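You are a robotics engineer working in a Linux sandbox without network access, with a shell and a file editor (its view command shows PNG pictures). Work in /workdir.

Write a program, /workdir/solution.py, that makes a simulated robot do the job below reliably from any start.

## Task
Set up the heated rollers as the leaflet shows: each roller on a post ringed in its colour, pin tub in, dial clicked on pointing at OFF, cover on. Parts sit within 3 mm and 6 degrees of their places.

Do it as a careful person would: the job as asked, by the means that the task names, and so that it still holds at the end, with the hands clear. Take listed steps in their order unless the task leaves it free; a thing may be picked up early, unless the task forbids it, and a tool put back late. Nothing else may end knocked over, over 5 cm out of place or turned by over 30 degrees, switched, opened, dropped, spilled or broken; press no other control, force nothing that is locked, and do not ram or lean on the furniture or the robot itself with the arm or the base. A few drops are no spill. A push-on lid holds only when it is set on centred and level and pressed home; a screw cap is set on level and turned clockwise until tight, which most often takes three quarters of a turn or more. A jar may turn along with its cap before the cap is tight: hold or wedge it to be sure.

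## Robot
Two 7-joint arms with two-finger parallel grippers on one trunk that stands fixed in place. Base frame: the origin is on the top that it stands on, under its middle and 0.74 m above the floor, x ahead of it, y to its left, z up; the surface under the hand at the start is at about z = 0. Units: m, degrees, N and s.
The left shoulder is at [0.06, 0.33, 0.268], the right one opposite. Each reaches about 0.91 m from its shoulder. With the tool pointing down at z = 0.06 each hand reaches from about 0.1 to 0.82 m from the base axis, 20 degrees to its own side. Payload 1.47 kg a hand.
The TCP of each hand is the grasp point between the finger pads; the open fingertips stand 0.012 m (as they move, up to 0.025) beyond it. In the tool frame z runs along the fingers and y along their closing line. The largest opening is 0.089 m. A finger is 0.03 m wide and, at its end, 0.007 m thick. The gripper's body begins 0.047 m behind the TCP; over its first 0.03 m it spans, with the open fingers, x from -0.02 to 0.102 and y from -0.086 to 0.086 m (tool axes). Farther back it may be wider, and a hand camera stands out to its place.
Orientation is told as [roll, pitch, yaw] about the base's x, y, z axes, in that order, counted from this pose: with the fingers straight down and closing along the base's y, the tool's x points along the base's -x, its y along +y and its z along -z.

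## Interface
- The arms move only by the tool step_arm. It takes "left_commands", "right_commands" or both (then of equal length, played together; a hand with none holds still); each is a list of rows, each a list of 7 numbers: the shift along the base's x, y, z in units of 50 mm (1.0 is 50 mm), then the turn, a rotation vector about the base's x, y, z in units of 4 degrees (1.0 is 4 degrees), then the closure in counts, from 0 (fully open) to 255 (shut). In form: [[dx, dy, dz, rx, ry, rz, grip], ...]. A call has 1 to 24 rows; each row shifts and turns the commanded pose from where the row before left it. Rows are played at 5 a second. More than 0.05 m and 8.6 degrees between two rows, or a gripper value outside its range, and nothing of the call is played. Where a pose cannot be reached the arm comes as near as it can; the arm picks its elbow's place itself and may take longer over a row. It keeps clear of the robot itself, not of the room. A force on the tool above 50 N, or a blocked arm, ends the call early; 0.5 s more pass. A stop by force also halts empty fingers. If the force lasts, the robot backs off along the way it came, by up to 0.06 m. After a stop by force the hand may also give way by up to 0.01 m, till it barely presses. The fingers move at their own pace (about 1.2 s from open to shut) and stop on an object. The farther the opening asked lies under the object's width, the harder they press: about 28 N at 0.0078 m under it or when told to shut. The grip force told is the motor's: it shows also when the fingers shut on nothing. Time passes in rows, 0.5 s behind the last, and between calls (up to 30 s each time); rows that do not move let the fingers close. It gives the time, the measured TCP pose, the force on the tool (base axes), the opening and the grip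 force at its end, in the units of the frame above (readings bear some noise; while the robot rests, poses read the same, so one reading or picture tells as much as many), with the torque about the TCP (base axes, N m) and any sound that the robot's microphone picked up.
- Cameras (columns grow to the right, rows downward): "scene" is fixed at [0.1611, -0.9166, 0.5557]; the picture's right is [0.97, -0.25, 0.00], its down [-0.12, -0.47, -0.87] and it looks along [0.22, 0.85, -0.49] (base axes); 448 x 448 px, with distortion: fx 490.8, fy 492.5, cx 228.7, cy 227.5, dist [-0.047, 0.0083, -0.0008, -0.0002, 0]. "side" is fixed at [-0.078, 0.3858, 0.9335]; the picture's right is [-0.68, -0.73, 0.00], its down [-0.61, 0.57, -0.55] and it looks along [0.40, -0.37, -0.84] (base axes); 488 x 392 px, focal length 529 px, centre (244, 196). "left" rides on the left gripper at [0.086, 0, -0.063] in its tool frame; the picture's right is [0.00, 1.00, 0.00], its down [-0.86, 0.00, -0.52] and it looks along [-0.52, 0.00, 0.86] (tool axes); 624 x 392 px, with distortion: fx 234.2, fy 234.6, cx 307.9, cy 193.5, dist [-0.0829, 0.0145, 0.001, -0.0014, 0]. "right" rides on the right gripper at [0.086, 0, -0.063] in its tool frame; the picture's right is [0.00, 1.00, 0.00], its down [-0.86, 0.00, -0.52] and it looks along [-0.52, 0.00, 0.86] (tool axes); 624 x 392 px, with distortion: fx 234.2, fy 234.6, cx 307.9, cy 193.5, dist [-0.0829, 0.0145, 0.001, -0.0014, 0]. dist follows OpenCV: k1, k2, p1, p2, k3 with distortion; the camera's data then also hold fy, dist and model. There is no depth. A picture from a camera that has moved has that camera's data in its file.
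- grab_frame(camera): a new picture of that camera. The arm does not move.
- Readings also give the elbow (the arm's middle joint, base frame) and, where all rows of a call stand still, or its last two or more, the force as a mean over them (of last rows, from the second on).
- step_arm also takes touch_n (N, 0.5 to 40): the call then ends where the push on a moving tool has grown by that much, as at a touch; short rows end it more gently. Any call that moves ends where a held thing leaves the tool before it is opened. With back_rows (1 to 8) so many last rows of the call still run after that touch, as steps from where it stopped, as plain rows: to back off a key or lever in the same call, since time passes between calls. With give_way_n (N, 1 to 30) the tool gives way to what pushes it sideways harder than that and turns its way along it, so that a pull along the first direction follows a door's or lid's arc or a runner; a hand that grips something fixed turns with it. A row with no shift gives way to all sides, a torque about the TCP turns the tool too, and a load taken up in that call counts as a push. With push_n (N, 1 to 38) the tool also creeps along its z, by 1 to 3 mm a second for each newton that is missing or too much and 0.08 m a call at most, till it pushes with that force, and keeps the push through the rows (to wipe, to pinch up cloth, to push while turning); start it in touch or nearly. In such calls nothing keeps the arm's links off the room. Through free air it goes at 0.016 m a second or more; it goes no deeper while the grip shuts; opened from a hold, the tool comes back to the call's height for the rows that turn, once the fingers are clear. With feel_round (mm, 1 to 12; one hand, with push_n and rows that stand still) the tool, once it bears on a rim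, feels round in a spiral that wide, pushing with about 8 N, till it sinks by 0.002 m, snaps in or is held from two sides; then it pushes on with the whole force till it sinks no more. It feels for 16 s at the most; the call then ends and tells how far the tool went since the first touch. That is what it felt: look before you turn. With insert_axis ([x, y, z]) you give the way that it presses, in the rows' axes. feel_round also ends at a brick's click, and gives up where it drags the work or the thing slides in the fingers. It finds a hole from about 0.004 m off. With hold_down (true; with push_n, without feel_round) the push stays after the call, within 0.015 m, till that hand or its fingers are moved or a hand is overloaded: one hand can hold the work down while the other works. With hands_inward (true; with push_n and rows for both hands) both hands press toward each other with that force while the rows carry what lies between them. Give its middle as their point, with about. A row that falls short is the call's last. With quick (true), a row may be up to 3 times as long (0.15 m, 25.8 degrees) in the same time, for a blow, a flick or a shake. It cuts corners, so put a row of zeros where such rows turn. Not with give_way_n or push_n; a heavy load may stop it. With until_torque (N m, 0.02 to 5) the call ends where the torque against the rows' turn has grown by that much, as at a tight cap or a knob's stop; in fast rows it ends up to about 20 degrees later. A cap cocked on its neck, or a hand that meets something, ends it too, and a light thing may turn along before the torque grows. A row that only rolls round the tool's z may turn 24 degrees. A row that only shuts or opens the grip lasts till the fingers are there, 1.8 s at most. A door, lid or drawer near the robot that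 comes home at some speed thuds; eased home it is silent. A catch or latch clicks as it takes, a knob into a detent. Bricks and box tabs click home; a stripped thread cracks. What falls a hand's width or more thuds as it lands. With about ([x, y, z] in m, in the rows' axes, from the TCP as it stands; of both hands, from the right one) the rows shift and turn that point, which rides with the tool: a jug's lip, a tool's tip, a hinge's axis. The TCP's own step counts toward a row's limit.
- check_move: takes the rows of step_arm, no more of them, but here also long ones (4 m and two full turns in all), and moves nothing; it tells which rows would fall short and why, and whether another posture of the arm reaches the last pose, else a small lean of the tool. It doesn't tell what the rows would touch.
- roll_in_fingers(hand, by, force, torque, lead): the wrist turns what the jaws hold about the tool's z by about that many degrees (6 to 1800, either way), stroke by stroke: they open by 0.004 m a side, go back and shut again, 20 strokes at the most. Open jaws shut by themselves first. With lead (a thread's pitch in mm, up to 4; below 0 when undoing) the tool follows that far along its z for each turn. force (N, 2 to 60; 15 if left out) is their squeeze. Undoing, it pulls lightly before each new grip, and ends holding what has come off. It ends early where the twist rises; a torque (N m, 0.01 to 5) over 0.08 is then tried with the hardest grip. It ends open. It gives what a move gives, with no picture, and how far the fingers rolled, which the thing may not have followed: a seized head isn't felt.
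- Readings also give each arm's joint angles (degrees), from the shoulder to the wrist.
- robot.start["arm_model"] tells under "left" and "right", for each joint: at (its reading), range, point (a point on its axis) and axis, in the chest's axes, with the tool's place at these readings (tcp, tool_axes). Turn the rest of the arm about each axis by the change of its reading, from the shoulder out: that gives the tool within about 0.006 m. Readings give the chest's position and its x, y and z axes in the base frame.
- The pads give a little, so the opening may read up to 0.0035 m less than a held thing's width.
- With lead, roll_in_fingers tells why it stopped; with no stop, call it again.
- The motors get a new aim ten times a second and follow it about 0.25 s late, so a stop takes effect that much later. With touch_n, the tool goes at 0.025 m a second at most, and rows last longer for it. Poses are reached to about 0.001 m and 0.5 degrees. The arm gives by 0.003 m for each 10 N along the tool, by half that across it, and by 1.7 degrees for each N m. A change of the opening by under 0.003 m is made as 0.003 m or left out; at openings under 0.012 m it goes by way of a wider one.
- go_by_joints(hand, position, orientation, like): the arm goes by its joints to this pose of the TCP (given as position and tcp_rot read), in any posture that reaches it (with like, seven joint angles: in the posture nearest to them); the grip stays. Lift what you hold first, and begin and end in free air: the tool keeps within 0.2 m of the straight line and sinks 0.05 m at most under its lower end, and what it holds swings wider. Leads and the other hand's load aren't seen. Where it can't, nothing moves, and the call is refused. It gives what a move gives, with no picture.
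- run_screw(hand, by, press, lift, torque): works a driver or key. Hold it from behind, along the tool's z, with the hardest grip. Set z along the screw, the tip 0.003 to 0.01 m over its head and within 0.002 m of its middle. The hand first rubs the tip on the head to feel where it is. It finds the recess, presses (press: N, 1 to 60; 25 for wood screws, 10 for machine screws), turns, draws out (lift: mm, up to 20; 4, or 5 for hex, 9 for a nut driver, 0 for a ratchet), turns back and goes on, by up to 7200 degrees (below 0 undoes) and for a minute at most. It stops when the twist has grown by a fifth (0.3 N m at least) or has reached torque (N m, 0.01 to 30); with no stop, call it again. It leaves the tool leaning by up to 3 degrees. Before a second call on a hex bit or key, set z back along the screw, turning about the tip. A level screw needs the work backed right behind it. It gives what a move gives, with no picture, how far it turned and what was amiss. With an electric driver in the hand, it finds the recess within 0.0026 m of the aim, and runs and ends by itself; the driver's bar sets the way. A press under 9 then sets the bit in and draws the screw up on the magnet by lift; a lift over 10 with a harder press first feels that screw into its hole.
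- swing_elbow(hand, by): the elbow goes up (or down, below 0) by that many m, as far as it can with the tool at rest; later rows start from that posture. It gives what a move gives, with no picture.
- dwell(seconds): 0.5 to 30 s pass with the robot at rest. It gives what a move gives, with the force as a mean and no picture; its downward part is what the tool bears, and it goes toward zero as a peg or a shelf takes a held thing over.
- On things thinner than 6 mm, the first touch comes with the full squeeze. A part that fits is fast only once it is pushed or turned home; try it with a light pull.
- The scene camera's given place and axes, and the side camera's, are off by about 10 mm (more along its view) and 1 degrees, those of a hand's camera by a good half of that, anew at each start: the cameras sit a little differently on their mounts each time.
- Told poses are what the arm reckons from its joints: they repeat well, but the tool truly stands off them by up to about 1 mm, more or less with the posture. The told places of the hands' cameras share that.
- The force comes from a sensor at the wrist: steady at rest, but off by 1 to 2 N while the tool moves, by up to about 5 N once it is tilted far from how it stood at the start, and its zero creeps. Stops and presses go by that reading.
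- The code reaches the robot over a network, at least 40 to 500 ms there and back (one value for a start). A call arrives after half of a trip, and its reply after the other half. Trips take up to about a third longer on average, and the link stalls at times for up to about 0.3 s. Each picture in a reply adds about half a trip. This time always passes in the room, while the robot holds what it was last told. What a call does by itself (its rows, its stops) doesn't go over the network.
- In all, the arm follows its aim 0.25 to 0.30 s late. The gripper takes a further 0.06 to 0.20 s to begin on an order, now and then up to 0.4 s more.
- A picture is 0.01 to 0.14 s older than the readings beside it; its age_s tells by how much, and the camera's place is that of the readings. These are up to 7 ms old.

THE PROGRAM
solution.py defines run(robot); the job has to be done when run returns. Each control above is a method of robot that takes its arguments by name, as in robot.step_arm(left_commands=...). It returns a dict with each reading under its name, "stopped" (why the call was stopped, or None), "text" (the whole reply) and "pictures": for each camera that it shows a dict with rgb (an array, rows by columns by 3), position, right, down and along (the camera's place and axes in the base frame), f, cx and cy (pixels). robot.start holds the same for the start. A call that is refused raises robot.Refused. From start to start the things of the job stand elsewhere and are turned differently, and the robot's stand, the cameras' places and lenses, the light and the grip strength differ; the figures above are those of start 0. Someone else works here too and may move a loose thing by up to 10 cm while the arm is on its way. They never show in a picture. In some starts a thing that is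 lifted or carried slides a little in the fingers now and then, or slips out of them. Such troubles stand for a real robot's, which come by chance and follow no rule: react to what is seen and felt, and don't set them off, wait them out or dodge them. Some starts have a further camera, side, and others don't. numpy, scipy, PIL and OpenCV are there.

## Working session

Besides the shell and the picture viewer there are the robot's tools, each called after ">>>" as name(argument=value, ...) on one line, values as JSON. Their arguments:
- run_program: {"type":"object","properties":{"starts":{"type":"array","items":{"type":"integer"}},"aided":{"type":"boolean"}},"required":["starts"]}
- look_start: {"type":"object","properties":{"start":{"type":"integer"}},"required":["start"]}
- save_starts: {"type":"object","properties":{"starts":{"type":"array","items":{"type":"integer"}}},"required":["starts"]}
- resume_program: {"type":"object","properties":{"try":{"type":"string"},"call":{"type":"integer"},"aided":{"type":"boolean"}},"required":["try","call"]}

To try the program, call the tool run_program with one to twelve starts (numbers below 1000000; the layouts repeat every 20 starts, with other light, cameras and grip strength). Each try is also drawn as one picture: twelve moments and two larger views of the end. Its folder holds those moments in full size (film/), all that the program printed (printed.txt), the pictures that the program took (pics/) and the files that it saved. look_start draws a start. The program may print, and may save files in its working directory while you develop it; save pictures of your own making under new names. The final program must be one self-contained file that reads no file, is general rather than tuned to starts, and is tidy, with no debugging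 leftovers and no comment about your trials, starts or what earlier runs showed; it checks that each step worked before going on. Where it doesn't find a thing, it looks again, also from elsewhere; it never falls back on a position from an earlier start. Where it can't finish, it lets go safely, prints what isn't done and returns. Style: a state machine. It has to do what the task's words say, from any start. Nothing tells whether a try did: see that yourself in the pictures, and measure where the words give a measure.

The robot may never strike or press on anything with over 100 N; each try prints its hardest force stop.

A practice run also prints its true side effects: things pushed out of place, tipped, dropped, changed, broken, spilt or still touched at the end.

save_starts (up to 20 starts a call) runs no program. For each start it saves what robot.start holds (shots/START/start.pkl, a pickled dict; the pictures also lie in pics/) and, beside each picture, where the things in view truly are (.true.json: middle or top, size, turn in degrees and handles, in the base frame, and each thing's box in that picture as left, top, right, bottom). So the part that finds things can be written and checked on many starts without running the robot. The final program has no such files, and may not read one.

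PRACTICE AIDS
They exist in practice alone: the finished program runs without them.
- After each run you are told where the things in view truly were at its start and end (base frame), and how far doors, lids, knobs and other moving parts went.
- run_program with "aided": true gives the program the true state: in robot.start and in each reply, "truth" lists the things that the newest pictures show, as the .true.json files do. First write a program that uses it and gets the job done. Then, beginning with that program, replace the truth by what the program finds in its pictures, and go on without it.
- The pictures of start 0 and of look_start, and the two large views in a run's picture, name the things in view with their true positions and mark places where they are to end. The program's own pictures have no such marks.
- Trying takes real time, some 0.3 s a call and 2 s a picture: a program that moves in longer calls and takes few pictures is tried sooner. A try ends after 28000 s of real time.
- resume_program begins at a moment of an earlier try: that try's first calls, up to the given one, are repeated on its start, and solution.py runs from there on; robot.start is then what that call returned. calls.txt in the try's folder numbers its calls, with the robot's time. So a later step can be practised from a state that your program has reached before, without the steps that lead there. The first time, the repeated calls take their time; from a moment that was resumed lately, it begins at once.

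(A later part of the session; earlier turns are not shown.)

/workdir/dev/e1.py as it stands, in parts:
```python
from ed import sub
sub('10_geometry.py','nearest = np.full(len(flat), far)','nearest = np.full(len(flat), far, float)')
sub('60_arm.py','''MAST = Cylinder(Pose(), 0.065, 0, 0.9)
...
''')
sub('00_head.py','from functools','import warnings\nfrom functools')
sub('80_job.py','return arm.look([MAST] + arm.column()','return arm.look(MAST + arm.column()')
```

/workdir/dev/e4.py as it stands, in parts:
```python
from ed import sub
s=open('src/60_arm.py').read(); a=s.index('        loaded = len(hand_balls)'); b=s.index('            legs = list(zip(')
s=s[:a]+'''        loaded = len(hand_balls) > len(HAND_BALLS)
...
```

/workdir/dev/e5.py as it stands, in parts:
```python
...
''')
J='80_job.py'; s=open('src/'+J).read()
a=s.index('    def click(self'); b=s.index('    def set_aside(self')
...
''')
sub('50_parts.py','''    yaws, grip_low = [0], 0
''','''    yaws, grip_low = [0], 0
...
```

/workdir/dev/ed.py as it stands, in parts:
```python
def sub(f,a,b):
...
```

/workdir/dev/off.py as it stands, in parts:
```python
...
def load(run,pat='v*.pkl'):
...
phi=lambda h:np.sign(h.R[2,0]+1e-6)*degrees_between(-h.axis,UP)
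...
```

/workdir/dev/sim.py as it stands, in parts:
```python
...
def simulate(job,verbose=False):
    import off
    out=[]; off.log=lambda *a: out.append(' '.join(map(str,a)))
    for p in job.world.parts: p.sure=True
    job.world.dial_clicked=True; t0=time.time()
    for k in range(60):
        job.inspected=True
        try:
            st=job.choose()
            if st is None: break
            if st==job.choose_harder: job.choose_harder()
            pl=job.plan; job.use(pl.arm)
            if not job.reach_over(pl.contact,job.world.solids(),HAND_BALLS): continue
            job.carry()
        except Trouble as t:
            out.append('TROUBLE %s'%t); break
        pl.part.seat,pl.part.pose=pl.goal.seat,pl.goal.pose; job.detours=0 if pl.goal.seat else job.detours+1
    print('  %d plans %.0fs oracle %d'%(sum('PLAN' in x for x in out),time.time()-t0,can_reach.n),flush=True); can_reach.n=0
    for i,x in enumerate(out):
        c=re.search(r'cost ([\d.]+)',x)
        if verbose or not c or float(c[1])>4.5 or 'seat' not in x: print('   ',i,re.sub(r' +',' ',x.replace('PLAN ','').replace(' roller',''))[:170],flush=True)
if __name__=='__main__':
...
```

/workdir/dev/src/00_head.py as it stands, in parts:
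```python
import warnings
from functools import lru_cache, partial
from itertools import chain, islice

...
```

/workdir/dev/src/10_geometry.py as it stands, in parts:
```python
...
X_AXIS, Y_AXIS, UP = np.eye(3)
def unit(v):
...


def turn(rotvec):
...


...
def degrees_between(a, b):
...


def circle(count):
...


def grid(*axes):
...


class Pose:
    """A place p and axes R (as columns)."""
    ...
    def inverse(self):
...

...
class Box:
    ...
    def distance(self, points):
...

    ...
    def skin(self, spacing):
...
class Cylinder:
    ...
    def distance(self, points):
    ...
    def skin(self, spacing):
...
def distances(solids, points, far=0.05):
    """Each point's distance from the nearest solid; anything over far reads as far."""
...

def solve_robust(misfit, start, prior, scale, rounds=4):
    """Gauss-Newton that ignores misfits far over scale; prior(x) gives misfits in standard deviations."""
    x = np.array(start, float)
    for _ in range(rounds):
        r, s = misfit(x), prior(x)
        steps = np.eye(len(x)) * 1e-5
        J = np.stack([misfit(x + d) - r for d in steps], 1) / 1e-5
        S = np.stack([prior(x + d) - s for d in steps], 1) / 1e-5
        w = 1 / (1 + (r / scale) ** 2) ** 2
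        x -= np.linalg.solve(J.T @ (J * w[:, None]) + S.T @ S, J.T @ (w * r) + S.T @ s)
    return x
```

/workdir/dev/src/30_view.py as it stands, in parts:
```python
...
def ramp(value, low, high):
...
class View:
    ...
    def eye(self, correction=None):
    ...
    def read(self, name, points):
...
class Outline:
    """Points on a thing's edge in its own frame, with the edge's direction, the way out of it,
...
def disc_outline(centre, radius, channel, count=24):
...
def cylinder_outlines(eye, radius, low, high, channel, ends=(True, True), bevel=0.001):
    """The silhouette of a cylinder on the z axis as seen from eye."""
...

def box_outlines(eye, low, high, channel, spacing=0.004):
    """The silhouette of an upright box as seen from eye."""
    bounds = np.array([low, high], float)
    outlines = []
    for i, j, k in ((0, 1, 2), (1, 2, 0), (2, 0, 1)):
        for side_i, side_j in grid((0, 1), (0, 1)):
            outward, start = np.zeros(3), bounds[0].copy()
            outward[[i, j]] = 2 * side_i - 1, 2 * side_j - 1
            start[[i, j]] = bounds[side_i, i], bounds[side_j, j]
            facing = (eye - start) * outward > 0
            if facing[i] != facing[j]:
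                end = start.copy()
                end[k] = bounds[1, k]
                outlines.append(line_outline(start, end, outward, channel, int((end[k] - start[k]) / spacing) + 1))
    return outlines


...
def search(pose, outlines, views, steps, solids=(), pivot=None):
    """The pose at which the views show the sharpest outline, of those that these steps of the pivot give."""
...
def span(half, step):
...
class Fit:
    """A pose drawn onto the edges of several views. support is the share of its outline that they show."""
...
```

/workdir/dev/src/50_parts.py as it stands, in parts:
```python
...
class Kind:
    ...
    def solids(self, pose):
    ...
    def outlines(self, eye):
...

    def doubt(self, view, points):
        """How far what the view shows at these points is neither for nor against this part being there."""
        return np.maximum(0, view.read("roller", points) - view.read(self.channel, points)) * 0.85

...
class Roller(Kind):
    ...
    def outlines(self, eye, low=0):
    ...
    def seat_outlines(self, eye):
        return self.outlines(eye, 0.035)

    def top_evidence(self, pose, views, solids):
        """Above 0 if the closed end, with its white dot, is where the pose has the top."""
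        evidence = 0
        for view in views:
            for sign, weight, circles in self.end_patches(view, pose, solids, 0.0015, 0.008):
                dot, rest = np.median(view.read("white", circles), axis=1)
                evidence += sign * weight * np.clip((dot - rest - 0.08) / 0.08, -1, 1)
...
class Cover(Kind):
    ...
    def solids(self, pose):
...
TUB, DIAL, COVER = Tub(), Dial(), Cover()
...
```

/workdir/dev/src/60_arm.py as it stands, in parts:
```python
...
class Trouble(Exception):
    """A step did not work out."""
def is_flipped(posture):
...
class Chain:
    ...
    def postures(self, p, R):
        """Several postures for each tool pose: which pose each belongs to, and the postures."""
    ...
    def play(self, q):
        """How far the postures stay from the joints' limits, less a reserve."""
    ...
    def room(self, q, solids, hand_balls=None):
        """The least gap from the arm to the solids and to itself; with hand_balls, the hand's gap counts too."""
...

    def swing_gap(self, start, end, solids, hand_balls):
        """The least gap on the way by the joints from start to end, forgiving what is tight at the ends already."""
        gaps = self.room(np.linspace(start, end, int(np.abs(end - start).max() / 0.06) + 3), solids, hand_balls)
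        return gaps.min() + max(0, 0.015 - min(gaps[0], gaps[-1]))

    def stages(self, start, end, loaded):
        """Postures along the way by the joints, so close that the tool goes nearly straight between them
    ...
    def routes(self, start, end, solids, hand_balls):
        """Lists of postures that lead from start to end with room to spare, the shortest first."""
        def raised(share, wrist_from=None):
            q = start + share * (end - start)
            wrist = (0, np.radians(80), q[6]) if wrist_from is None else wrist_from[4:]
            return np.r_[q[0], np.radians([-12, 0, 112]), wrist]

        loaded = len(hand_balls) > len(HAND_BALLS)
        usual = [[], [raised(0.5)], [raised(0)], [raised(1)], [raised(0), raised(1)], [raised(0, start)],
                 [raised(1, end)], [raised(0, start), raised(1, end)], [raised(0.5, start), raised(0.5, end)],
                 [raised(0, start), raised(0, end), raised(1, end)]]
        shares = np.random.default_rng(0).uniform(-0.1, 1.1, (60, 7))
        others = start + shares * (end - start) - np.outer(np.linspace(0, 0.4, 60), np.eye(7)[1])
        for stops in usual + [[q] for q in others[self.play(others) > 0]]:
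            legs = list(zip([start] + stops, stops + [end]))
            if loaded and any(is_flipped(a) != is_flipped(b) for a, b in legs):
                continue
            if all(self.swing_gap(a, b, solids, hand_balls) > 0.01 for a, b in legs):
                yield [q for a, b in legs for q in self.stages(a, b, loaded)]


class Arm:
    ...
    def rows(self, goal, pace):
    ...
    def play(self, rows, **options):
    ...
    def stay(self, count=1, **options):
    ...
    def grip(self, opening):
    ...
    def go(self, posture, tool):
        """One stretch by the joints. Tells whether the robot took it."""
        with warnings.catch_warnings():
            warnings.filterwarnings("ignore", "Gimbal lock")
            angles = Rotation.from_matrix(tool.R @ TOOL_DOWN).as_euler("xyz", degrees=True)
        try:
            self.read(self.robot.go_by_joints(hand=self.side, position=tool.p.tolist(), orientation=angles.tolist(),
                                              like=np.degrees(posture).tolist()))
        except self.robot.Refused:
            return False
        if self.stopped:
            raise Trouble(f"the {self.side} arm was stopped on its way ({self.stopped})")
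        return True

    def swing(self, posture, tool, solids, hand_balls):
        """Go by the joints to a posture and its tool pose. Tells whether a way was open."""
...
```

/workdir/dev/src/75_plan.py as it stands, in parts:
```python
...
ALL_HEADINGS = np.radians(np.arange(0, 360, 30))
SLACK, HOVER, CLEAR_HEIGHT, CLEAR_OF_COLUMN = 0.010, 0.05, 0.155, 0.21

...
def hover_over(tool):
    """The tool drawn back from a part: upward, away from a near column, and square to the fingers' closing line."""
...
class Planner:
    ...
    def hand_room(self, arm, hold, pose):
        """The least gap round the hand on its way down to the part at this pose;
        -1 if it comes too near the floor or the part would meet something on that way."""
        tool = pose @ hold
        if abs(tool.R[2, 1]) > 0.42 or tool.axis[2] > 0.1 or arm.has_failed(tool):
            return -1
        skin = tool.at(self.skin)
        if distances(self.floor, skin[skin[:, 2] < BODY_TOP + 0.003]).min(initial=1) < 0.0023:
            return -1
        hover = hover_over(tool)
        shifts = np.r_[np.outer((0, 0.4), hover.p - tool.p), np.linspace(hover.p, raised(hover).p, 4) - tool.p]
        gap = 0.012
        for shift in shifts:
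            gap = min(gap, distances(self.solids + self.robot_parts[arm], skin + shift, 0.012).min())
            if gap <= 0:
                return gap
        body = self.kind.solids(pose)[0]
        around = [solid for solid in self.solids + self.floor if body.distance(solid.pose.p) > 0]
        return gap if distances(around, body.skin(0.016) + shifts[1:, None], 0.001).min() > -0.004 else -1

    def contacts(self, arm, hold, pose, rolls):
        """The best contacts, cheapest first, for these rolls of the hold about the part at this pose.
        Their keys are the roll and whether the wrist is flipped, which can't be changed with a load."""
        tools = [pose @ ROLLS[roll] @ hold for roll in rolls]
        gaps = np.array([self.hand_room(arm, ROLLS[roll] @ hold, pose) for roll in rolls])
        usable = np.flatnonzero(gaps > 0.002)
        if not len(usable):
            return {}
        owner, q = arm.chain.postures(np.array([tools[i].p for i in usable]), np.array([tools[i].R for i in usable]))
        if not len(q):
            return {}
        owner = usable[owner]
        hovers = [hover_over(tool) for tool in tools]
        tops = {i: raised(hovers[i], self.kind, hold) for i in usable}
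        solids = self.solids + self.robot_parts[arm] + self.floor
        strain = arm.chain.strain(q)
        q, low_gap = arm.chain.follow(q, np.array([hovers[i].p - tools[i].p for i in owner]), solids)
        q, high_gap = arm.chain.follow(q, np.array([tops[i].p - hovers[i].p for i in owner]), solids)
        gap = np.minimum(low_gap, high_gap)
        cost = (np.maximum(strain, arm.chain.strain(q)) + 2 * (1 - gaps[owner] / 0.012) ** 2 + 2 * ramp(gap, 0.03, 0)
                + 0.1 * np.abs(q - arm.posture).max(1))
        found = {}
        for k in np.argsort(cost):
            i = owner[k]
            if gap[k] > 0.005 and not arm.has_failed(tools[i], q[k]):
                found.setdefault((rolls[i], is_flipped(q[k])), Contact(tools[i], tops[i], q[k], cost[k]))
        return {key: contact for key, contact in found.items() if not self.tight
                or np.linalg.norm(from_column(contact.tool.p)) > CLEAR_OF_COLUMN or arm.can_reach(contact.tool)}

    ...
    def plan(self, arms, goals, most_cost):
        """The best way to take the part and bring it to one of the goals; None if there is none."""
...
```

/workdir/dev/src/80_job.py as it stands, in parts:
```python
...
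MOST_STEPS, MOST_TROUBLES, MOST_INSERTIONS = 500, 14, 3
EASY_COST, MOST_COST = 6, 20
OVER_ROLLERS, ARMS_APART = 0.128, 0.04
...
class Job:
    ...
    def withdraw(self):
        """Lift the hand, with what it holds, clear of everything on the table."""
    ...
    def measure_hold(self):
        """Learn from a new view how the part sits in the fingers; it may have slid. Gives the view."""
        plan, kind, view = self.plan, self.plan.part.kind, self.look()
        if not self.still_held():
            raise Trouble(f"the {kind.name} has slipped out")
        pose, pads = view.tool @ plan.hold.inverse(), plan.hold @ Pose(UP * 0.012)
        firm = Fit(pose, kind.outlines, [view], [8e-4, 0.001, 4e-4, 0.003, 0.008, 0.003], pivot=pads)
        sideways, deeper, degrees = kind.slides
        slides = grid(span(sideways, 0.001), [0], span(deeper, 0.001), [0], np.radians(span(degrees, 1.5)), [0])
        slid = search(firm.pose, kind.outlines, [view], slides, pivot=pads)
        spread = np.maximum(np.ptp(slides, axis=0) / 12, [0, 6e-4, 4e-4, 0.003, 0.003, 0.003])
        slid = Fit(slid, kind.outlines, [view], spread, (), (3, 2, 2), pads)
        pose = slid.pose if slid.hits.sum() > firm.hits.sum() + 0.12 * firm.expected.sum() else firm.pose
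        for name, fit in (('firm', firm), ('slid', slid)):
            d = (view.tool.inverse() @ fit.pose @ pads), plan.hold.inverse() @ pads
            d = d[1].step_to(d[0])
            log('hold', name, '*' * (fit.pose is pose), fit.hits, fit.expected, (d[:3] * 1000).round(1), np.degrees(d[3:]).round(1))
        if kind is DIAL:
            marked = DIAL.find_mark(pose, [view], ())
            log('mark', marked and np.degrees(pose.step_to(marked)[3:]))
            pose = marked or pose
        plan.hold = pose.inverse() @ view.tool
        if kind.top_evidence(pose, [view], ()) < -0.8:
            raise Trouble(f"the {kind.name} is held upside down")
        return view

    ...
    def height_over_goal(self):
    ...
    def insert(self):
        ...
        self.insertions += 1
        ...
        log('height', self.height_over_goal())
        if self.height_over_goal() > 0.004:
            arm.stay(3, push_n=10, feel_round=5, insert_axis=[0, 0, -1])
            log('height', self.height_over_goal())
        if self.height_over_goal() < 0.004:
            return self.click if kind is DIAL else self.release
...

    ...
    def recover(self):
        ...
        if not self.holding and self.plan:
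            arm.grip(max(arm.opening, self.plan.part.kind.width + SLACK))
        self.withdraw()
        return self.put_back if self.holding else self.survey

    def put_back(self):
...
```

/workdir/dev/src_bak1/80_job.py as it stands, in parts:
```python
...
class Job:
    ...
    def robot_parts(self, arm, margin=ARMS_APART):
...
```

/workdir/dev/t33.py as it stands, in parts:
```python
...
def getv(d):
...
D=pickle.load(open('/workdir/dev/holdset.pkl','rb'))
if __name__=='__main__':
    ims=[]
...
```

View /workdir/view/a.png

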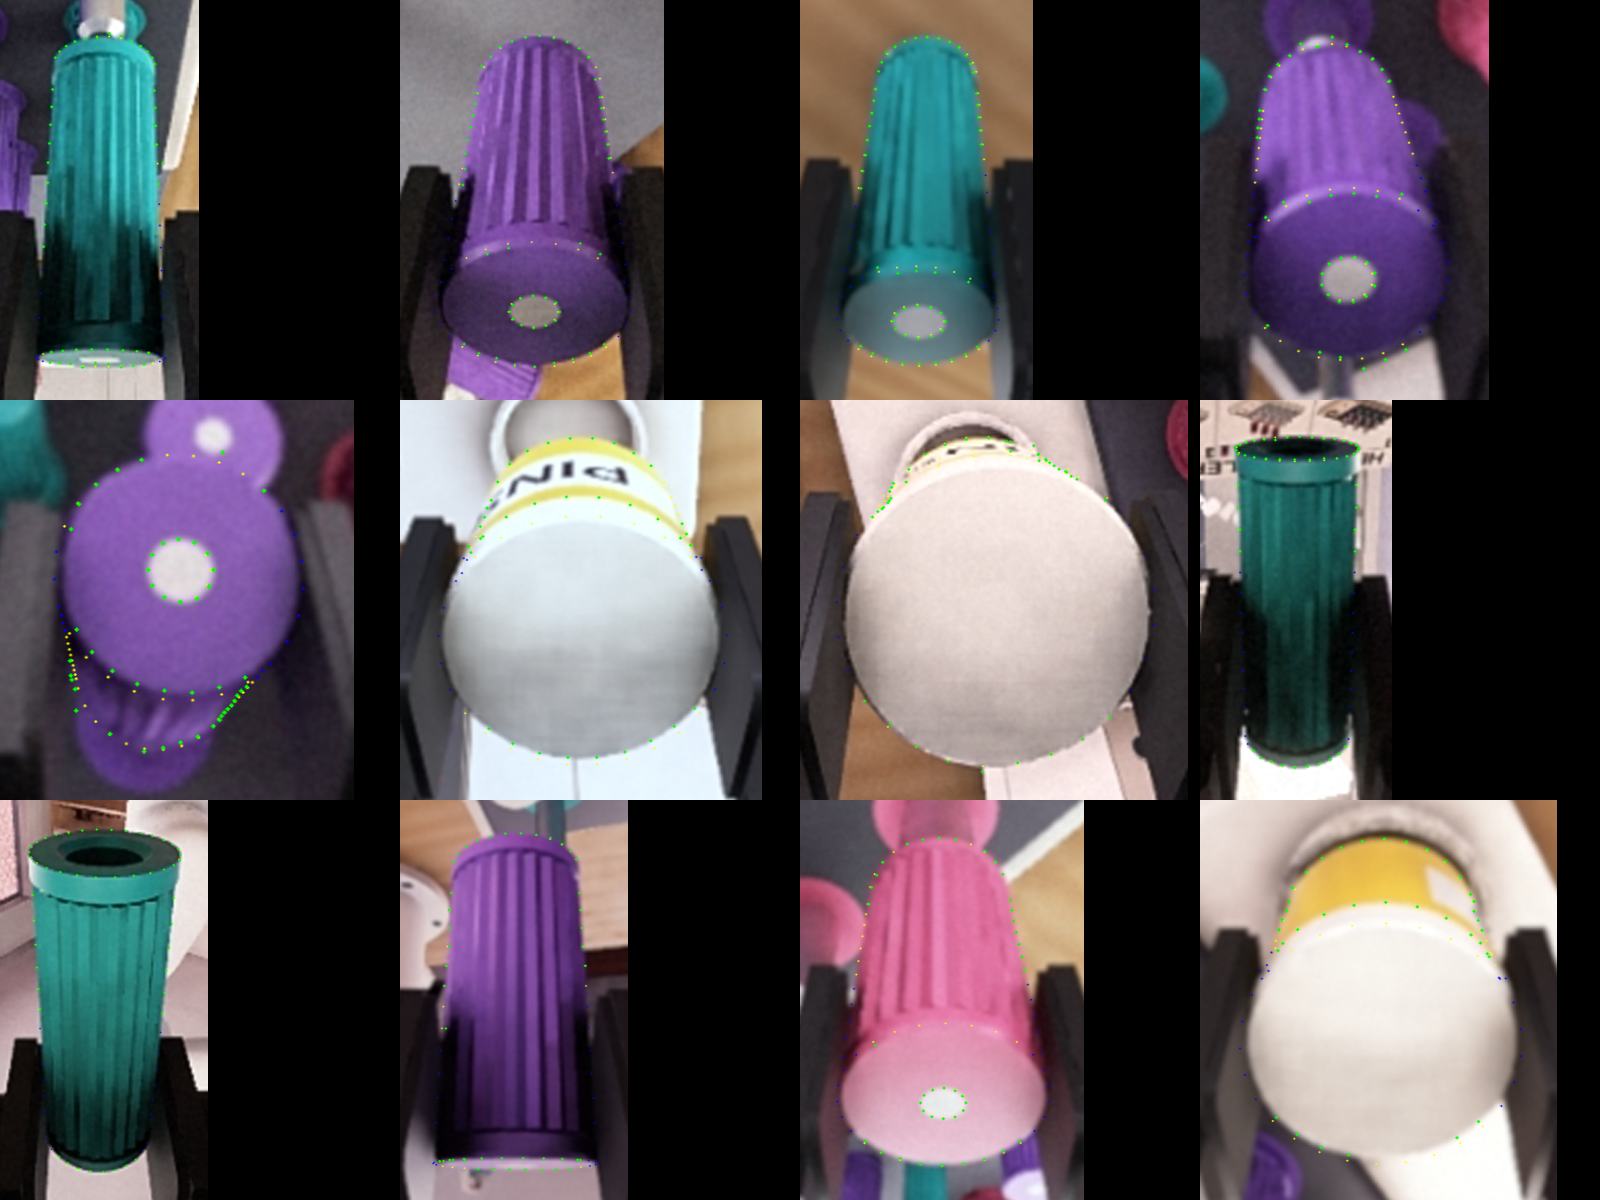

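```bash
cd /workdir/dev; export OMP_NUM_THREADS=1; cat > t35.py <<'E'
from t33 import *
def face(eye,r,z,sign):
    ring=circle(28); ring=ring[ring@eye>r]
    return [Outline(ring*r+UP*z,np.cross(UP,ring),ring,'colour')] if sign*(eye[2]-z)>0.01 and len(ring) else []
def held(k,var):
    def roller(eye):
        o=cylinder_outlines(eye,k.radius,0,k.height,'colour',bevel=0.0005)
        o=o[:-2]+cylinder_outlines(eye,k.radius-0.0003,0.004,k.height-0.004,k.channel,(False,False))
        o+=face(eye,k.radius-0.0007,k.height,1)+face(eye,k.radius-0.0003,0,-1)
        if eye[2]>k.height+0.02: o.append(disc_outline(UP*k.height,0.004,'colour',16))
        return o
    def tub(eye):
        return cylinder_outlines(eye,0.023,0,0.042,'colour',(True,False))+cylinder_outlines(eye,0.024,0.042,0.05,'colour')[:2]+face(eye,0.023,0.05,1)
    if var=='old': return k.outlines
    if isinstance(k,Roller): return roller
    if k is TUB: return tub
    return k.outlines
def measure(v,k,hold,O):
    pose, pads = v.tool @ hold.inverse(), hold @ Pose(UP * 0.012)
    firm = Fit(pose, O, [v], [8e-4, 0.001, 4e-4, 0.003, 0.008, 0.003], pivot=pads)
    sideways, deeper, degrees = k.slides
    slides = grid(span(sideways, 0.001), [0], span(deeper, 0.001), [0], np.radians(span(degrees, 1.5)), [0])
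    slid = search(firm.pose, O, [v], slides, pivot=pads)
    spread = np.maximum(np.ptp(slides, axis=0) / 12, [0, 6e-4, 4e-4, 0.003, 0.003, 0.003])
    slid = Fit(slid, O, [v], spread, (), (3, 2, 2), pads)
    return firm,slid
if __name__=='__main__':
    var=sys.argv[1]; rng=np.random.default_rng(0); R=[]
    for d in D:
        if not d['good'] or (d['kind']<3 and d['look']%2 and abs(phi(Pose(*d['hold'])))<10): continue
        v,k,h=getv(d); true=v.tool@h.inverse(); O=held(k,var)
        for pert in (0,1):
            hh=h
            if pert:
                g=(-UP)@v.tool.R*(1,0,1); a=rng.normal()*0.5; g=turn(Y_AXIS*a)@unit(g)
                s=g*rng.uniform(0.002,0.007); ang=np.radians(rng.uniform(-7,7))*(k.slides[2]>0); s[2]*=k.slides[1]>0
                move=Pose(UP*0.012)@Pose(-s,turn(Y_AXIS*ang))@Pose(-UP*0.012)
                hh=(move@h.inverse()).inverse()
            row=[d['kind'],pert,phi(h)]
            for f in measure(v,k,hh,O):
                e=f.pose.p-true.p
                row+=[f.hits[0],f.expected[0],np.hypot(*(e@true.R)[:2])*1000,abs(e@true.axis)*1000,degrees_between(f.pose.axis,true.axis)]
            R.append(row)
    np.save(f'/tmp/hold_{var}.npy',R)
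E
cat > t36.py <<'E'
import numpy as np,sys
for var in sys.argv[1:]:
  R=np.load(f'/tmp/hold_{var}.npy'); print(var)
  for name,ks in (('roller',(0,1,2)),('tub',(3,)),('dial',(4,)),('cover',(5,))):
    for margin,sup in ((0.06,0),(0.12,0),(0.18,0),(0.25,0),(0.12,0.7),(9,0)):
        s=''
        for pert in (0,1):
            r=R[np.isin(R[:,0],ks)&(R[:,1]==pert)]
            use=(r[:,8]>r[:,3]+margin*r[:,4])&(r[:,8]>sup*r[:,9]); e=np.where(use[:,None],r[:,10:13],r[:,5:8])
            s+=' | n%d slid %d lat>2.5:%d >4:%d ax>4:%d tilt>4:%d sup %.2f'%(len(r),use.sum(),(e[:,0]>2.5).sum(),(e[:,0]>4).sum(),(e[:,1]>4).sum(),(e[:,2]>4).sum(),np.median(r[:,3]/np.maximum(1,r[:,4])))
        if name in('roller','tub') or margin in(0.12,0.25): print(' ',name,margin,sup,s)
E
time (python t35.py old & python t35.py new; wait); python t36.py old new
```

```text
old
  roller 0.06 0  | n222 slid 38 lat>2.5:5 >4:4 ax>4:1 tilt>4:2 sup 0.79 | n222 slid 213 lat>2.5:27 >4:16 ax>4:22 tilt>4:16 sup 0.38
  roller 0.12 0  | n222 slid 10 lat>2.5:4 >4:3 ax>4:0 tilt>4:1 sup 0.79 | n222 slid 208 lat>2.5:25 >4:15 ax>4:22 tilt>4:15 sup 0.38
  roller 0.18 0  | n222 slid 4 lat>2.5:2 >4:1 ax>4:0 tilt>4:1 sup 0.79 | n222 slid 199 lat>2.5:26 >4:16 ax>4:24 tilt>4:19 sup 0.38
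  roller 0.25 0  | n222 slid 1 lat>2.5:0 >4:0 ax>4:0 tilt>4:1 sup 0.79 | n222 slid 190 lat>2.5:26 >4:17 ax>4:23 tilt>4:19 sup 0.38
  roller 0.12 0.7  | n222 slid 9 lat>2.5:3 >4:2 ax>4:0 tilt>4:1 sup 0.79 | n222 slid 167 lat>2.5:39 >4:27 ax>4:34 tilt>4:29 sup 0.38
  roller 9 0  | n222 slid 0 lat>2.5:0 >4:0 ax>4:0 tilt>4:0 sup 0.79 | n222 slid 0 lat>2.5:146 >4:79 ax>4:112 tilt>4:102 sup 0.38
  tub 0.06 0  | n20 slid 3 lat>2.5:2 >4:1 ax>4:1 tilt>4:2 sup 0.41 | n20 slid 18 lat>2.5:12 >4:6 ax>4:1 tilt>4:7 sup 0.21
  tub 0.12 0  | n20 slid 1 lat>2.5:1 >4:1 ax>4:1 tilt>4:1 sup 0.41 | n20 slid 17 lat>2.5:12 >4:7 ax>4:2 tilt>4:8 sup 0.21
  tub 0.18 0  | n20 slid 0 lat>2.5:0 >4:0 ax>4:0 tilt>4:0 sup 0.41 | n20 slid 13 lat>2.5:12 >4:8 ax>4:4 tilt>4:8 sup 0.21
  tub 0.25 0  | n20 slid 0 lat>2.5:0 >4:0 ax>4:0 tilt>4:0 sup 0.41 | n20 slid 9 lat>2.5:12 >4:8 ax>4:6 tilt>4:8 sup 0.21
  tub 0.12 0.7  | n20 slid 0 lat>2.5:0 >4:0 ax>4:0 tilt>4:0 sup 0.41 | n20 slid 1 lat>2.5:14 >4:9 ax>4:8 tilt>4:9 sup 0.21
  tub 9 0  | n20 slid 0 lat>2.5:0 >4:0 ax>4:0 tilt>4:0 sup 0.41 | n20 slid 0 lat>2.5:13 >4:8 ax>4:9 tilt>4:8 sup 0.21
  dial 0.12 0  | n18 slid 0 lat>2.5:0 >4:0 ax>4:0 tilt>4:0 sup 0.95 | n18 slid 15 lat>2.5:2 >4:0 ax>4:0 tilt>4:0 sup 0.58
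  dial 0.25 0  | n18 slid 0 lat>2.5:0 >4:0 ax>4:0 tilt>4:0 sup 0.95 | n18 slid 14 lat>2.5:2 >4:0 ax>4:0 tilt>4:0 sup 0.58
  dial 0.12 0.7  | n18 slid 0 lat>2.5:0 >4:0 ax>4:0 tilt>4:0 sup 0.95 | n18 slid 15 lat>2.5:2 >4:0 ax>4:0 tilt>4:0 sup 0.58
  cover 0.12 0  | n12 slid 0 lat>2.5:0 >4:0 ax>4:0 tilt>4:0 sup 0.57 | n12 slid 2 lat>2.5:0 >4:0 ax>4:0 tilt>4:0 sup 0.54
  cover 0.25 0  | n12 slid 0 lat>2.5:0 >4:0 ax>4:0 tilt>4:0 sup 0.57 | n12 slid 1 lat>2.5:0 >4:0 ax>4:0 tilt>4:0 sup 0.54
  cover 0.12 0.7  | n12 slid 0 lat>2.5:0 >4:0 ax>4:0 tilt>4:0 sup 0.57 | n12 slid 0 lat>2.5:1 >4:0 ax>4:0 tilt>4:0 sup 0.54
new
  roller 0.06 0  | n222 slid 76 lat>2.5:3 >4:3 ax>4:0 tilt>4:2 sup 0.84 | n222 slid 214 lat>2.5:22 >4:12 ax>4:11 tilt>4:11 sup 0.43
  roller 0.12 0  | n222 slid 41 lat>2.5:2 >4:2 ax>4:0 tilt>4:1 sup 0.84 | n222 slid 209 lat>2.5:23 >4:13 ax>4:11 tilt>4:11 sup 0.43
  roller 0.18 0  | n222 slid 3 lat>2.5:1 >4:1 ax>4:0 tilt>4:0 sup 0.84 | n222 slid 200 lat>2.5:24 >4:13 ax>4:13 tilt>4:9 sup 0.43
  roller 0.25 0  | n222 slid 1 lat>2.5:1 >4:1 ax>4:0 tilt>4:0 sup 0.84 | n222 slid 181 lat>2.5:28 >4:16 ax>4:14 tilt>4:12 sup 0.43
  roller 0.12 0.7  | n222 slid 41 lat>2.5:2 >4:2 ax>4:0 tilt>4:1 sup 0.84 | n222 slid 195 lat>2.5:21 >4:13 ax>4:12 tilt>4:12 sup 0.43
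  roller 9 0  | n222 slid 0 lat>2.5:0 >4:0 ax>4:0 tilt>4:0 sup 0.84 | n222 slid 0 lat>2.5:135 >4:79 ax>4:106 tilt>4:103 sup 0.43
  tub 0.06 0  | n20 slid 11 lat>2.5:2 >4:1 ax>4:0 tilt>4:4 sup 0.67 | n20 slid 19 lat>2.5:8 >4:7 ax>4:2 tilt>4:11 sup 0.43
  tub 0.12 0  | n20 slid 2 lat>2.5:1 >4:1 ax>4:0 tilt>4:1 sup 0.67 | n20 slid 16 lat>2.5:9 >4:8 ax>4:2 tilt>4:11 sup 0.43
  tub 0.18 0  | n20 slid 1 lat>2.5:1 >4:1 ax>4:0 tilt>4:1 sup 0.67 | n20 slid 13 lat>2.5:11 >4:8 ax>4:3 tilt>4:13 sup 0.43
  tub 0.25 0  | n20 slid 0 lat>2.5:0 >4:0 ax>4:0 tilt>4:0 sup 0.67 | n20 slid 7 lat>2.5:11 >4:7 ax>4:6 tilt>4:13 sup 0.43
  tub 0.12 0.7  | n20 slid 2 lat>2.5:1 >4:1 ax>4:0 tilt>4:1 sup 0.67 | n20 slid 9 lat>2.5:14 >4:10 ax>4:4 tilt>4:11 sup 0.43
  tub 9 0  | n20 slid 0 lat>2.5:0 >4:0 ax>4:0 tilt>4:0 sup 0.67 | n20 slid 0 lat>2.5:13 >4:5 ax>4:9 tilt>4:7 sup 0.43
  dial 0.12 0  | n18 slid 0 lat>2.5:0 >4:0 ax>4:0 tilt>4:0 sup 0.95 | n18 slid 15 lat>2.5:2 >4:0 ax>4:0 tilt>4:0 sup 0.58
  dial 0.25 0  | n18 slid 0 lat>2.5:0 >4:0 ax>4:0 tilt>4:0 sup 0.95 | n18 slid 14 lat>2.5:2 >4:0 ax>4:0 tilt>4:0 sup 0.58
  dial 0.12 0.7  | n18 slid 0 lat>2.5:0 >4:0 ax>4:0 tilt>4:0 sup 0.95 | n18 slid 15 lat>2.5:2 >4:0 ax>4:0 tilt>4:0 sup 0.58
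  cover 0.12 0  | n12 slid 0 lat>2.5:0 >4:0 ax>4:0 tilt>4:0 sup 0.57 | n12 slid 2 lat>2.5:0 >4:0 ax>4:0 tilt>4:0 sup 0.54
  cover 0.25 0  | n12 slid 0 lat>2.5:0 >4:0 ax>4:0 tilt>4:0 sup 0.57 | n12 slid 1 lat>2.5:0 >4:0 ax>4:0 tilt>4:0 sup 0.54
  cover 0.12 0.7  | n12 slid 0 lat>2.5:0 >4:0 ax>4:0 tilt>4:0 sup 0.57 | n12 slid 0 lat>2.5:1 >4:0 ax>4:0 tilt>4:0 sup 0.54
real	0m58.187s
user	1m31.866s
sys	0m9.063s
```

```bash
cd /workdir/dev; export OMP_NUM_THREADS=1; W=250 ./lg 020_start111 612 632 'seated?' | head; grep "PLAN\|examine" ../runs/020_start111/log.txt | tail -3|cut -c1-150; python - <<'E'
from ed import sub
# way down checked all along
sub('75_plan.py','''        hover = hover_over(tool)
        shifts = np.r_[np.outer((0, 0.4), hover.p - tool.p), np.linspace(hover.p, raised(hover).p, 4) - tool.p]
        gap = 0.012
        for shift in shifts:
            gap = min(gap, distances(self.solids + self.robot_parts[arm], skin + shift, 0.012).min())
            if gap <= 0:
                return gap
        body = self.kind.solids(pose)[0]
        around = [solid for solid in self.solids + self.floor if body.distance(solid.pose.p) > 0]
        return gap if distances(around, body.skin(0.016) + shifts[1:, None], 0.001).min() > -0.004 else -1
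''','''        hover = hover_over(tool)
        way = np.array([tool.p, hover.p, raised(hover).p]) - tool.p
        gap = swept_gap(self.solids + self.robot_parts[arm], skin, way, LEAST_GAP)
        body = self.kind.solids(pose)[0]
        around = [solid for solid in self.solids + self.floor if body.distance(solid.pose.p) > 0]
        way[0] = 0.4 * way[1]
        return gap if gap > LEAST_GAP and swept_gap(around, body.skin(0.016), way, -0.004) > -0.004 else -1
''')
sub('75_plan.py','''usable = np.flatnonzero(gaps > 0.002)''','''usable = np.flatnonzero(gaps > 0)''')
sub('75_plan.py','''2 * (1 - gaps[owner] / 0.012) ** 2''','''2 * ramp(gaps[owner], 0.012, 0) ** 2''')
sub('75_plan.py','''SLACK, HOVER, CLEAR_HEIGHT, CLEAR_OF_COLUMN = 0.010, 0.05, 0.155, 0.21''','''SLACK, LEAST_GAP, HOVER, CLEAR_HEIGHT, CLEAR_OF_COLUMN = 0.010, 0.002, 0.05, 0.155, 0.21''')
sub('10_geometry.py','''def solve_robust(''','''def swept_gap(solids, points, way, too_near):
    """The points' least distance from the solids as they go from each of the way's shifts to the next."""
    least = np.inf
    for start, end in zip(way, way[1:]):
        gone, length = 0, np.linalg.norm(end - start)
        while gone <= length and least > too_near:
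            gap = distances(solids, points + start + (end - start) * gone / max(length, 1e-6), 0.025).min()
            least, gone = min(least, gap), gone + max(gap, 0.006)
    return least


def solve_robust(''')
# routes
sub('60_arm.py','''    def swing_gap(self, start, end, solids, hand_balls):
        """The least gap on the way by the joints from start to end, forgiving what is tight at the ends already."""
        gaps = self.room(np.linspace(start, end, int(np.abs(end - start).max() / 0.06) + 3), solids, hand_balls)
        return gaps.min() + max(0, 0.015 - min(gaps[0], gaps[-1]))
''','''    def is_clear(self, stops, solids, hand_balls):
        """Whether there is room on the way by the joints through these postures. It may be as tight as it is
        at the first and the last, but only near them."""
        way = np.concatenate([np.linspace(a, b, int(np.abs(b - a).max() / 0.06) + 3) for a, b in zip(stops, stops[1:])])
        gaps = self.room(way, solids, hand_balls)
        gain = 0.02 * np.r_[0, np.abs(np.diff(way, axis=0)).max(1).cumsum()]
        return (gaps > np.minimum(np.minimum(gaps[0] + gain, gaps[-1] + gain[-1] - gain) - 0.005, 0.012)).all()
''')
sub('60_arm.py','''            legs = list(zip([start] + stops, stops + [end]))
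            if loaded and any(is_flipped(a) != is_flipped(b) for a, b in legs):
                continue
            if all(self.swing_gap(a, b, solids, hand_balls) > 0.01 for a, b in legs):
                yield [q for a, b in legs for q in self.stages(a, b, loaded)]
''','''            stops = [start, *stops, end]
            if not (loaded and len({is_flipped(q) for q in stops}) > 1) and self.is_clear(stops, solids, hand_balls):
                yield [q for a, b in zip(stops, stops[1:]) for q in self.stages(a, b, loaded)]
''')
sub('60_arm.py','''        """One stretch by the joints. Tells whether the robot took it."""
''','''        """One stretch by the joints. Tells whether the robot took it; if it is stopped, it backs off a little."""
        start = self.posture
''')
sub('60_arm.py','''        if self.stopped:
            raise Trouble(f"the {self.side} arm was stopped on its way ({self.stopped})")
''','''        if self.stopped:
            trouble, back = Trouble(f"the {self.side} arm was stopped on its way ({self.stopped})"), start - self.posture
            self.play(self.rows(self.chain.pose(self.posture + back / max(1, np.abs(back).max() / 0.3)), 0.02))
            raise trouble
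''')
sub('00_head.py','import warnings\n','import warnings\nfrom contextlib import suppress\n')
sub('80_job.py','''            arm.grip(max(arm.opening, self.plan.part.kind.width + SLACK))
        self.withdraw()
''','''            arm.grip(max(arm.opening, self.plan.part.kind.width + SLACK))
        with suppress(Trouble):
            self.withdraw()
''')
# held outlines
sub('30_view.py','''def box_outlines(''','''def end_outlines(eye, radius, z, sign):
    """The edge between a cylinder's wall and its end at height z, if that end faces the eye."""
    ring = circle(28)[circle(28) @ eye > radius]
    facing = sign * (eye[2] - z) > 0.01 and len(ring)
    return [Outline(ring * radius + UP * z, np.cross(UP, ring), ring, "colour")] if facing else []


def box_outlines(''')
sub('50_parts.py','''    def doubt(self, view, points):
        """How far what''','''    def held_outlines(self, eye):
        """The outlines as they show from close by, between the fingers."""
        return self.outlines(eye)

    def doubt(self, view, points):
        """How far what''')
sub('50_parts.py','''        return self.outlines(eye, 0.035)
''','''        return self.outlines(eye, 0.035)

    def held_outlines(self, eye):
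        dot = [disc_outline(UP * self.height, self.DOT_RADIUS, "colour", 16)] if eye[2] > self.height + 0.02 else []
        return (cylinder_outlines(eye, self.radius, 0, self.height, "colour", bevel=0.0005)[:2] + dot
                + cylinder_outlines(eye, self.radius - 0.0003, 0.004, self.height - 0.004, self.channel, (False, False))
                + end_outlines(eye, self.radius - 0.0007, self.height, 1) + end_outlines(eye, self.radius - 0.0003, 0, -1))
''')
sub('50_parts.py','''    def doubt(self, view, points):
        return view.read("pale", points) * 0.95
''','''    def held_outlines(self, eye):
        return (cylinder_outlines(eye, self.BODY_RADIUS, 0, self.LID_LOW, "colour", (True, False))
                + cylinder_outlines(eye, self.radius, self.LID_LOW, self.height, "colour")[:2]
                + end_outlines(eye, self.radius - 0.001, self.height, 1))

    def doubt(self, view, points):
        return view.read("pale", points) * 0.95
''')
sub('80_job.py','Fit(pose, kind.outlines, [view], [8e-4','Fit(pose, kind.held_outlines, [view], [8e-4')
sub('80_job.py','search(firm.pose, kind.outlines,','search(firm.pose, kind.held_outlines,')
sub('80_job.py','Fit(slid, kind.outlines,','Fit(slid, kind.held_outlines,')
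sub('80_job.py','''        pose = slid.pose if slid.hits.sum() > firm.hits.sum() + 0.12 * firm.expected.sum() else firm.pose
''','''        pose = slid.pose if slid.support > firm.support + (0.1 if self.insertions else 0.22) else firm.pose
''')
sub('80_job.py','''        if self.height_over_goal() > 0.004:
            arm.stay(3, push_n''','''        home = max(0.004, 0.2 * kind.mouth)
        if self.height_over_goal() > home:
            arm.stay(3, push_n''')
sub('80_job.py','if self.height_over_goal() < 0.004:','if self.height_over_goal() < home:')
sub('80_job.py','EASY_COST, MOST_COST = 6, 20','EASY_COST, MOST_COST = 4.5, 20')
E
sed -i 's/float(c\[1\])>4.5/float(c[1])>4.0/' sim.py
(timeout 550 python sim.py 020_start102 020_start111 020_start118 018_start10 > /tmp/a.txt 2>&1 &  timeout 550 python sim.py 020_start105 020_start107 020_start116 015_start4 > /tmp/b.txt 2>&1; wait); cat /tmp/a.txt /tmp/b.txt
```

```text
[621]   go_b l 0  [0.0205, 0.1805, 0.2386] [28.0, -11.0, -10.2] F [0.4, -0.8, 0.1] w 0.0343 [108, -38, 3, 148, -3, 100, -77]  {'like_off': 2.1}
[622]   go_b l 0  [-0.0398, 0.2592, 0.1507] [61.4, 32.2, -76.0] F [0.4, -1.1, 0.0] w 0.0343 [139, 2, 9, 144, -2, 100, -126]  {'like_off': 8.9}
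[623] LOOK 76 left look
[623] examine [0 0] [np.float64(0.0), np.float64(0.0)]
[626]   go_b l 0  [-0.1269, 0.2735, 0.1573] [80.7, 7.3, 26.9] F [0.5, -0.5, -0.3] w 0.0343 [112, 2, -9, 157, 42, 97, -83] stopped (left hand): the arm was blocked (hand on the robot's body)
[626] TROUBLE the left arm was stopped on its way (stopped (left hand): the arm was blocked (hand on the robot's body)
[626] STATE recover s086
[627]   step l 3  [-0.127, 0.2736, 0.1574] [80.7, 7.4, 26.9] F [0.5, -0.5, -0.3] w 0.0343   {'the left wrist leant on something, up to 6 N': ''}
[628]   step l 1  [-0.127, 0.2736, 0.1574] [80.7, 7.4, 26.9] F [0.6, -0.5, -0.3] w 0.0343   {'the left wrist leant on something, up to 5 N': ''}
[628]   step l 5  [-0.127, 0.2736, 0.1574] [80.7, 7.4, 26.9] F [0.5, -0.6, -0.3] w 0.0343   {'left hand out of reach, approached as far as the arm can': "row 1 (row 1: the arm would meet the robot's body; short by 0.01 m and 0.0 degrees)", 'the left 
[435] PLAN teal roller [0.3545 0.1236 0.0125] tilt 90 right phi -75 cost 5.3 seat  [ 58.   1.  -7. 127.  13.  40. -44.]
[598] STATE examine s085
[623] examine [0 0] [np.float64(0.0), np.float64(0.0)]
020_start102
  11 plans 60s oracle 0
    8 teal [0.3191 0.381 0.0065] tilt 11 right phi -30 cost 4.4 seat [ 69. 48. -1. 55. 8. 59. 157.]
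    9 purple [0.219 0.1459 0.0159] tilt 90 right phi 90 cost 1.2 (array([0.424, 0.18 , 0.024]), 90) [ 39. 7. 38. 117. -6. 57. -103.]
    10 purple [0.424 0.18 0.024] tilt 90 left phi 60 cost 4.7 seat [ 39. -42. -7. 168. -39. 34. -119.]
    11 TROUBLE no pink can be reached
020_start111
  13 plans 29s oracle 0
    9 purple [0.2181 0.2898 0.016 ] tilt 90 left phi -120 cost 3.0 (array([0.424, 0.24 , 0.024]), 90) [ 9. -22. -1. 145. 3. 87. 5.]
    10 purple [0.424 0.24 0.024] tilt 90 right phi 60 cost 4.2 seat [ 67. 29. 4. 90. -37. 56. -90.]
    11 teal [0.3545 0.1236 0.0125] tilt 90 left phi 90 cost 1.1 (array([0.424 , 0.18 , 0.0205]), 90) [ 40. -13. -0. 139. 0. 55. -53.]
    12 teal [0.424 0.18 0.0205] tilt 90 right phi 60 cost 4.6 seat [ 64. 18. 5. 106. -39. 51. -88.]
    13 SHUN
    14 TROUBLE there is no way to carry the teal
020_start118
  11 plans 29s oracle 0
    9 purple [0.2191 0.2865 0.016 ] tilt 90 left phi -120 cost 3.0 (array([0.424, 0.3 , 0.024]), 90) [ 8. -23. -2. 146. 5. 87. 10.]
    10 purple [0.424 0.3 0.024] tilt 90 right phi 75 cost 6.1 seat [ 68. 46. 1. 60. -16. 70. -106.]
    11 SHUN
    12 TROUBLE there is no way to carry the purple
018_start10
  16 plans 48s oracle 0
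    2 pink [0.4092 0.3096 0.019 ] tilt 90 left phi 60 cost 4.3 seat [ 0. 17. -0. 101. 3. 92. 5.]
    10 purple [0.1686 0.0879 0.0159] tilt 90 left phi 90 cost 1.3 (array([0.394, 0.15 , 0.024]), 90) [ 68. -41. -0. 159. -0. 62. -108.]
    13 dial [ 0.2134 -0.4921 0.008 ] tilt 0 right phi 0 cost 4.3 (array([ 0.57, -0.42, 0. ]), 0) [ -5. -63. -36. 163. -32. 78. 161.]
020_start105
  16 plans 54s oracle 0
    9 pink [0.2217 0.3191 0.019 ] tilt 90 left phi -105 cost 9.3 (array([0.424, 0.24 , 0.027]), 90) [ 28. -5. -5. 135. 165. -67. -165.]
    10 pink [0.424 0.24 0.027] tilt 90 right phi 60 cost 4.1 seat [ 66. 30. 4. 89. -37. 56. -91.]
    11 purple [0.4568 0.1159 0.0159] tilt 90 left phi 90 cost 1.7 (array([0.424, 0.15 , 0.024]), 90) [ 26. 6. -0. 117. 0. 57. 26.]
    12 purple [0.424 0.15 0.024] tilt 90 right phi 60 cost 4.3 seat [ 61. 13. 5. 113. -40. 48. -88.]
    13 SHUN
020_start107
  14 plans 61s oracle 86
    12 dial [ 0.2605 -0.364 0.008 ] tilt 0 right phi 15 cost 5.6 seat [ 38. -50. -39. 154. -25. 86. -160.]
020_start116
  14 plans 74s oracle 47
    12 dial [ 0.1736 -0.4052 0.008 ] tilt 0 right phi 15 cost 8.5 seat [ 25. -8. -29. 137. 166. -64. -26.]
015_start4
  15 plans 35s oracle 0
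    10 pink [0.2226 0.286 0.019 ] tilt 90 left phi -120 cost 4.2 (array([0.424, 0.24 , 0.027]), 90) [ 8. -23. -1. 146. 5. 87. 10.]
```

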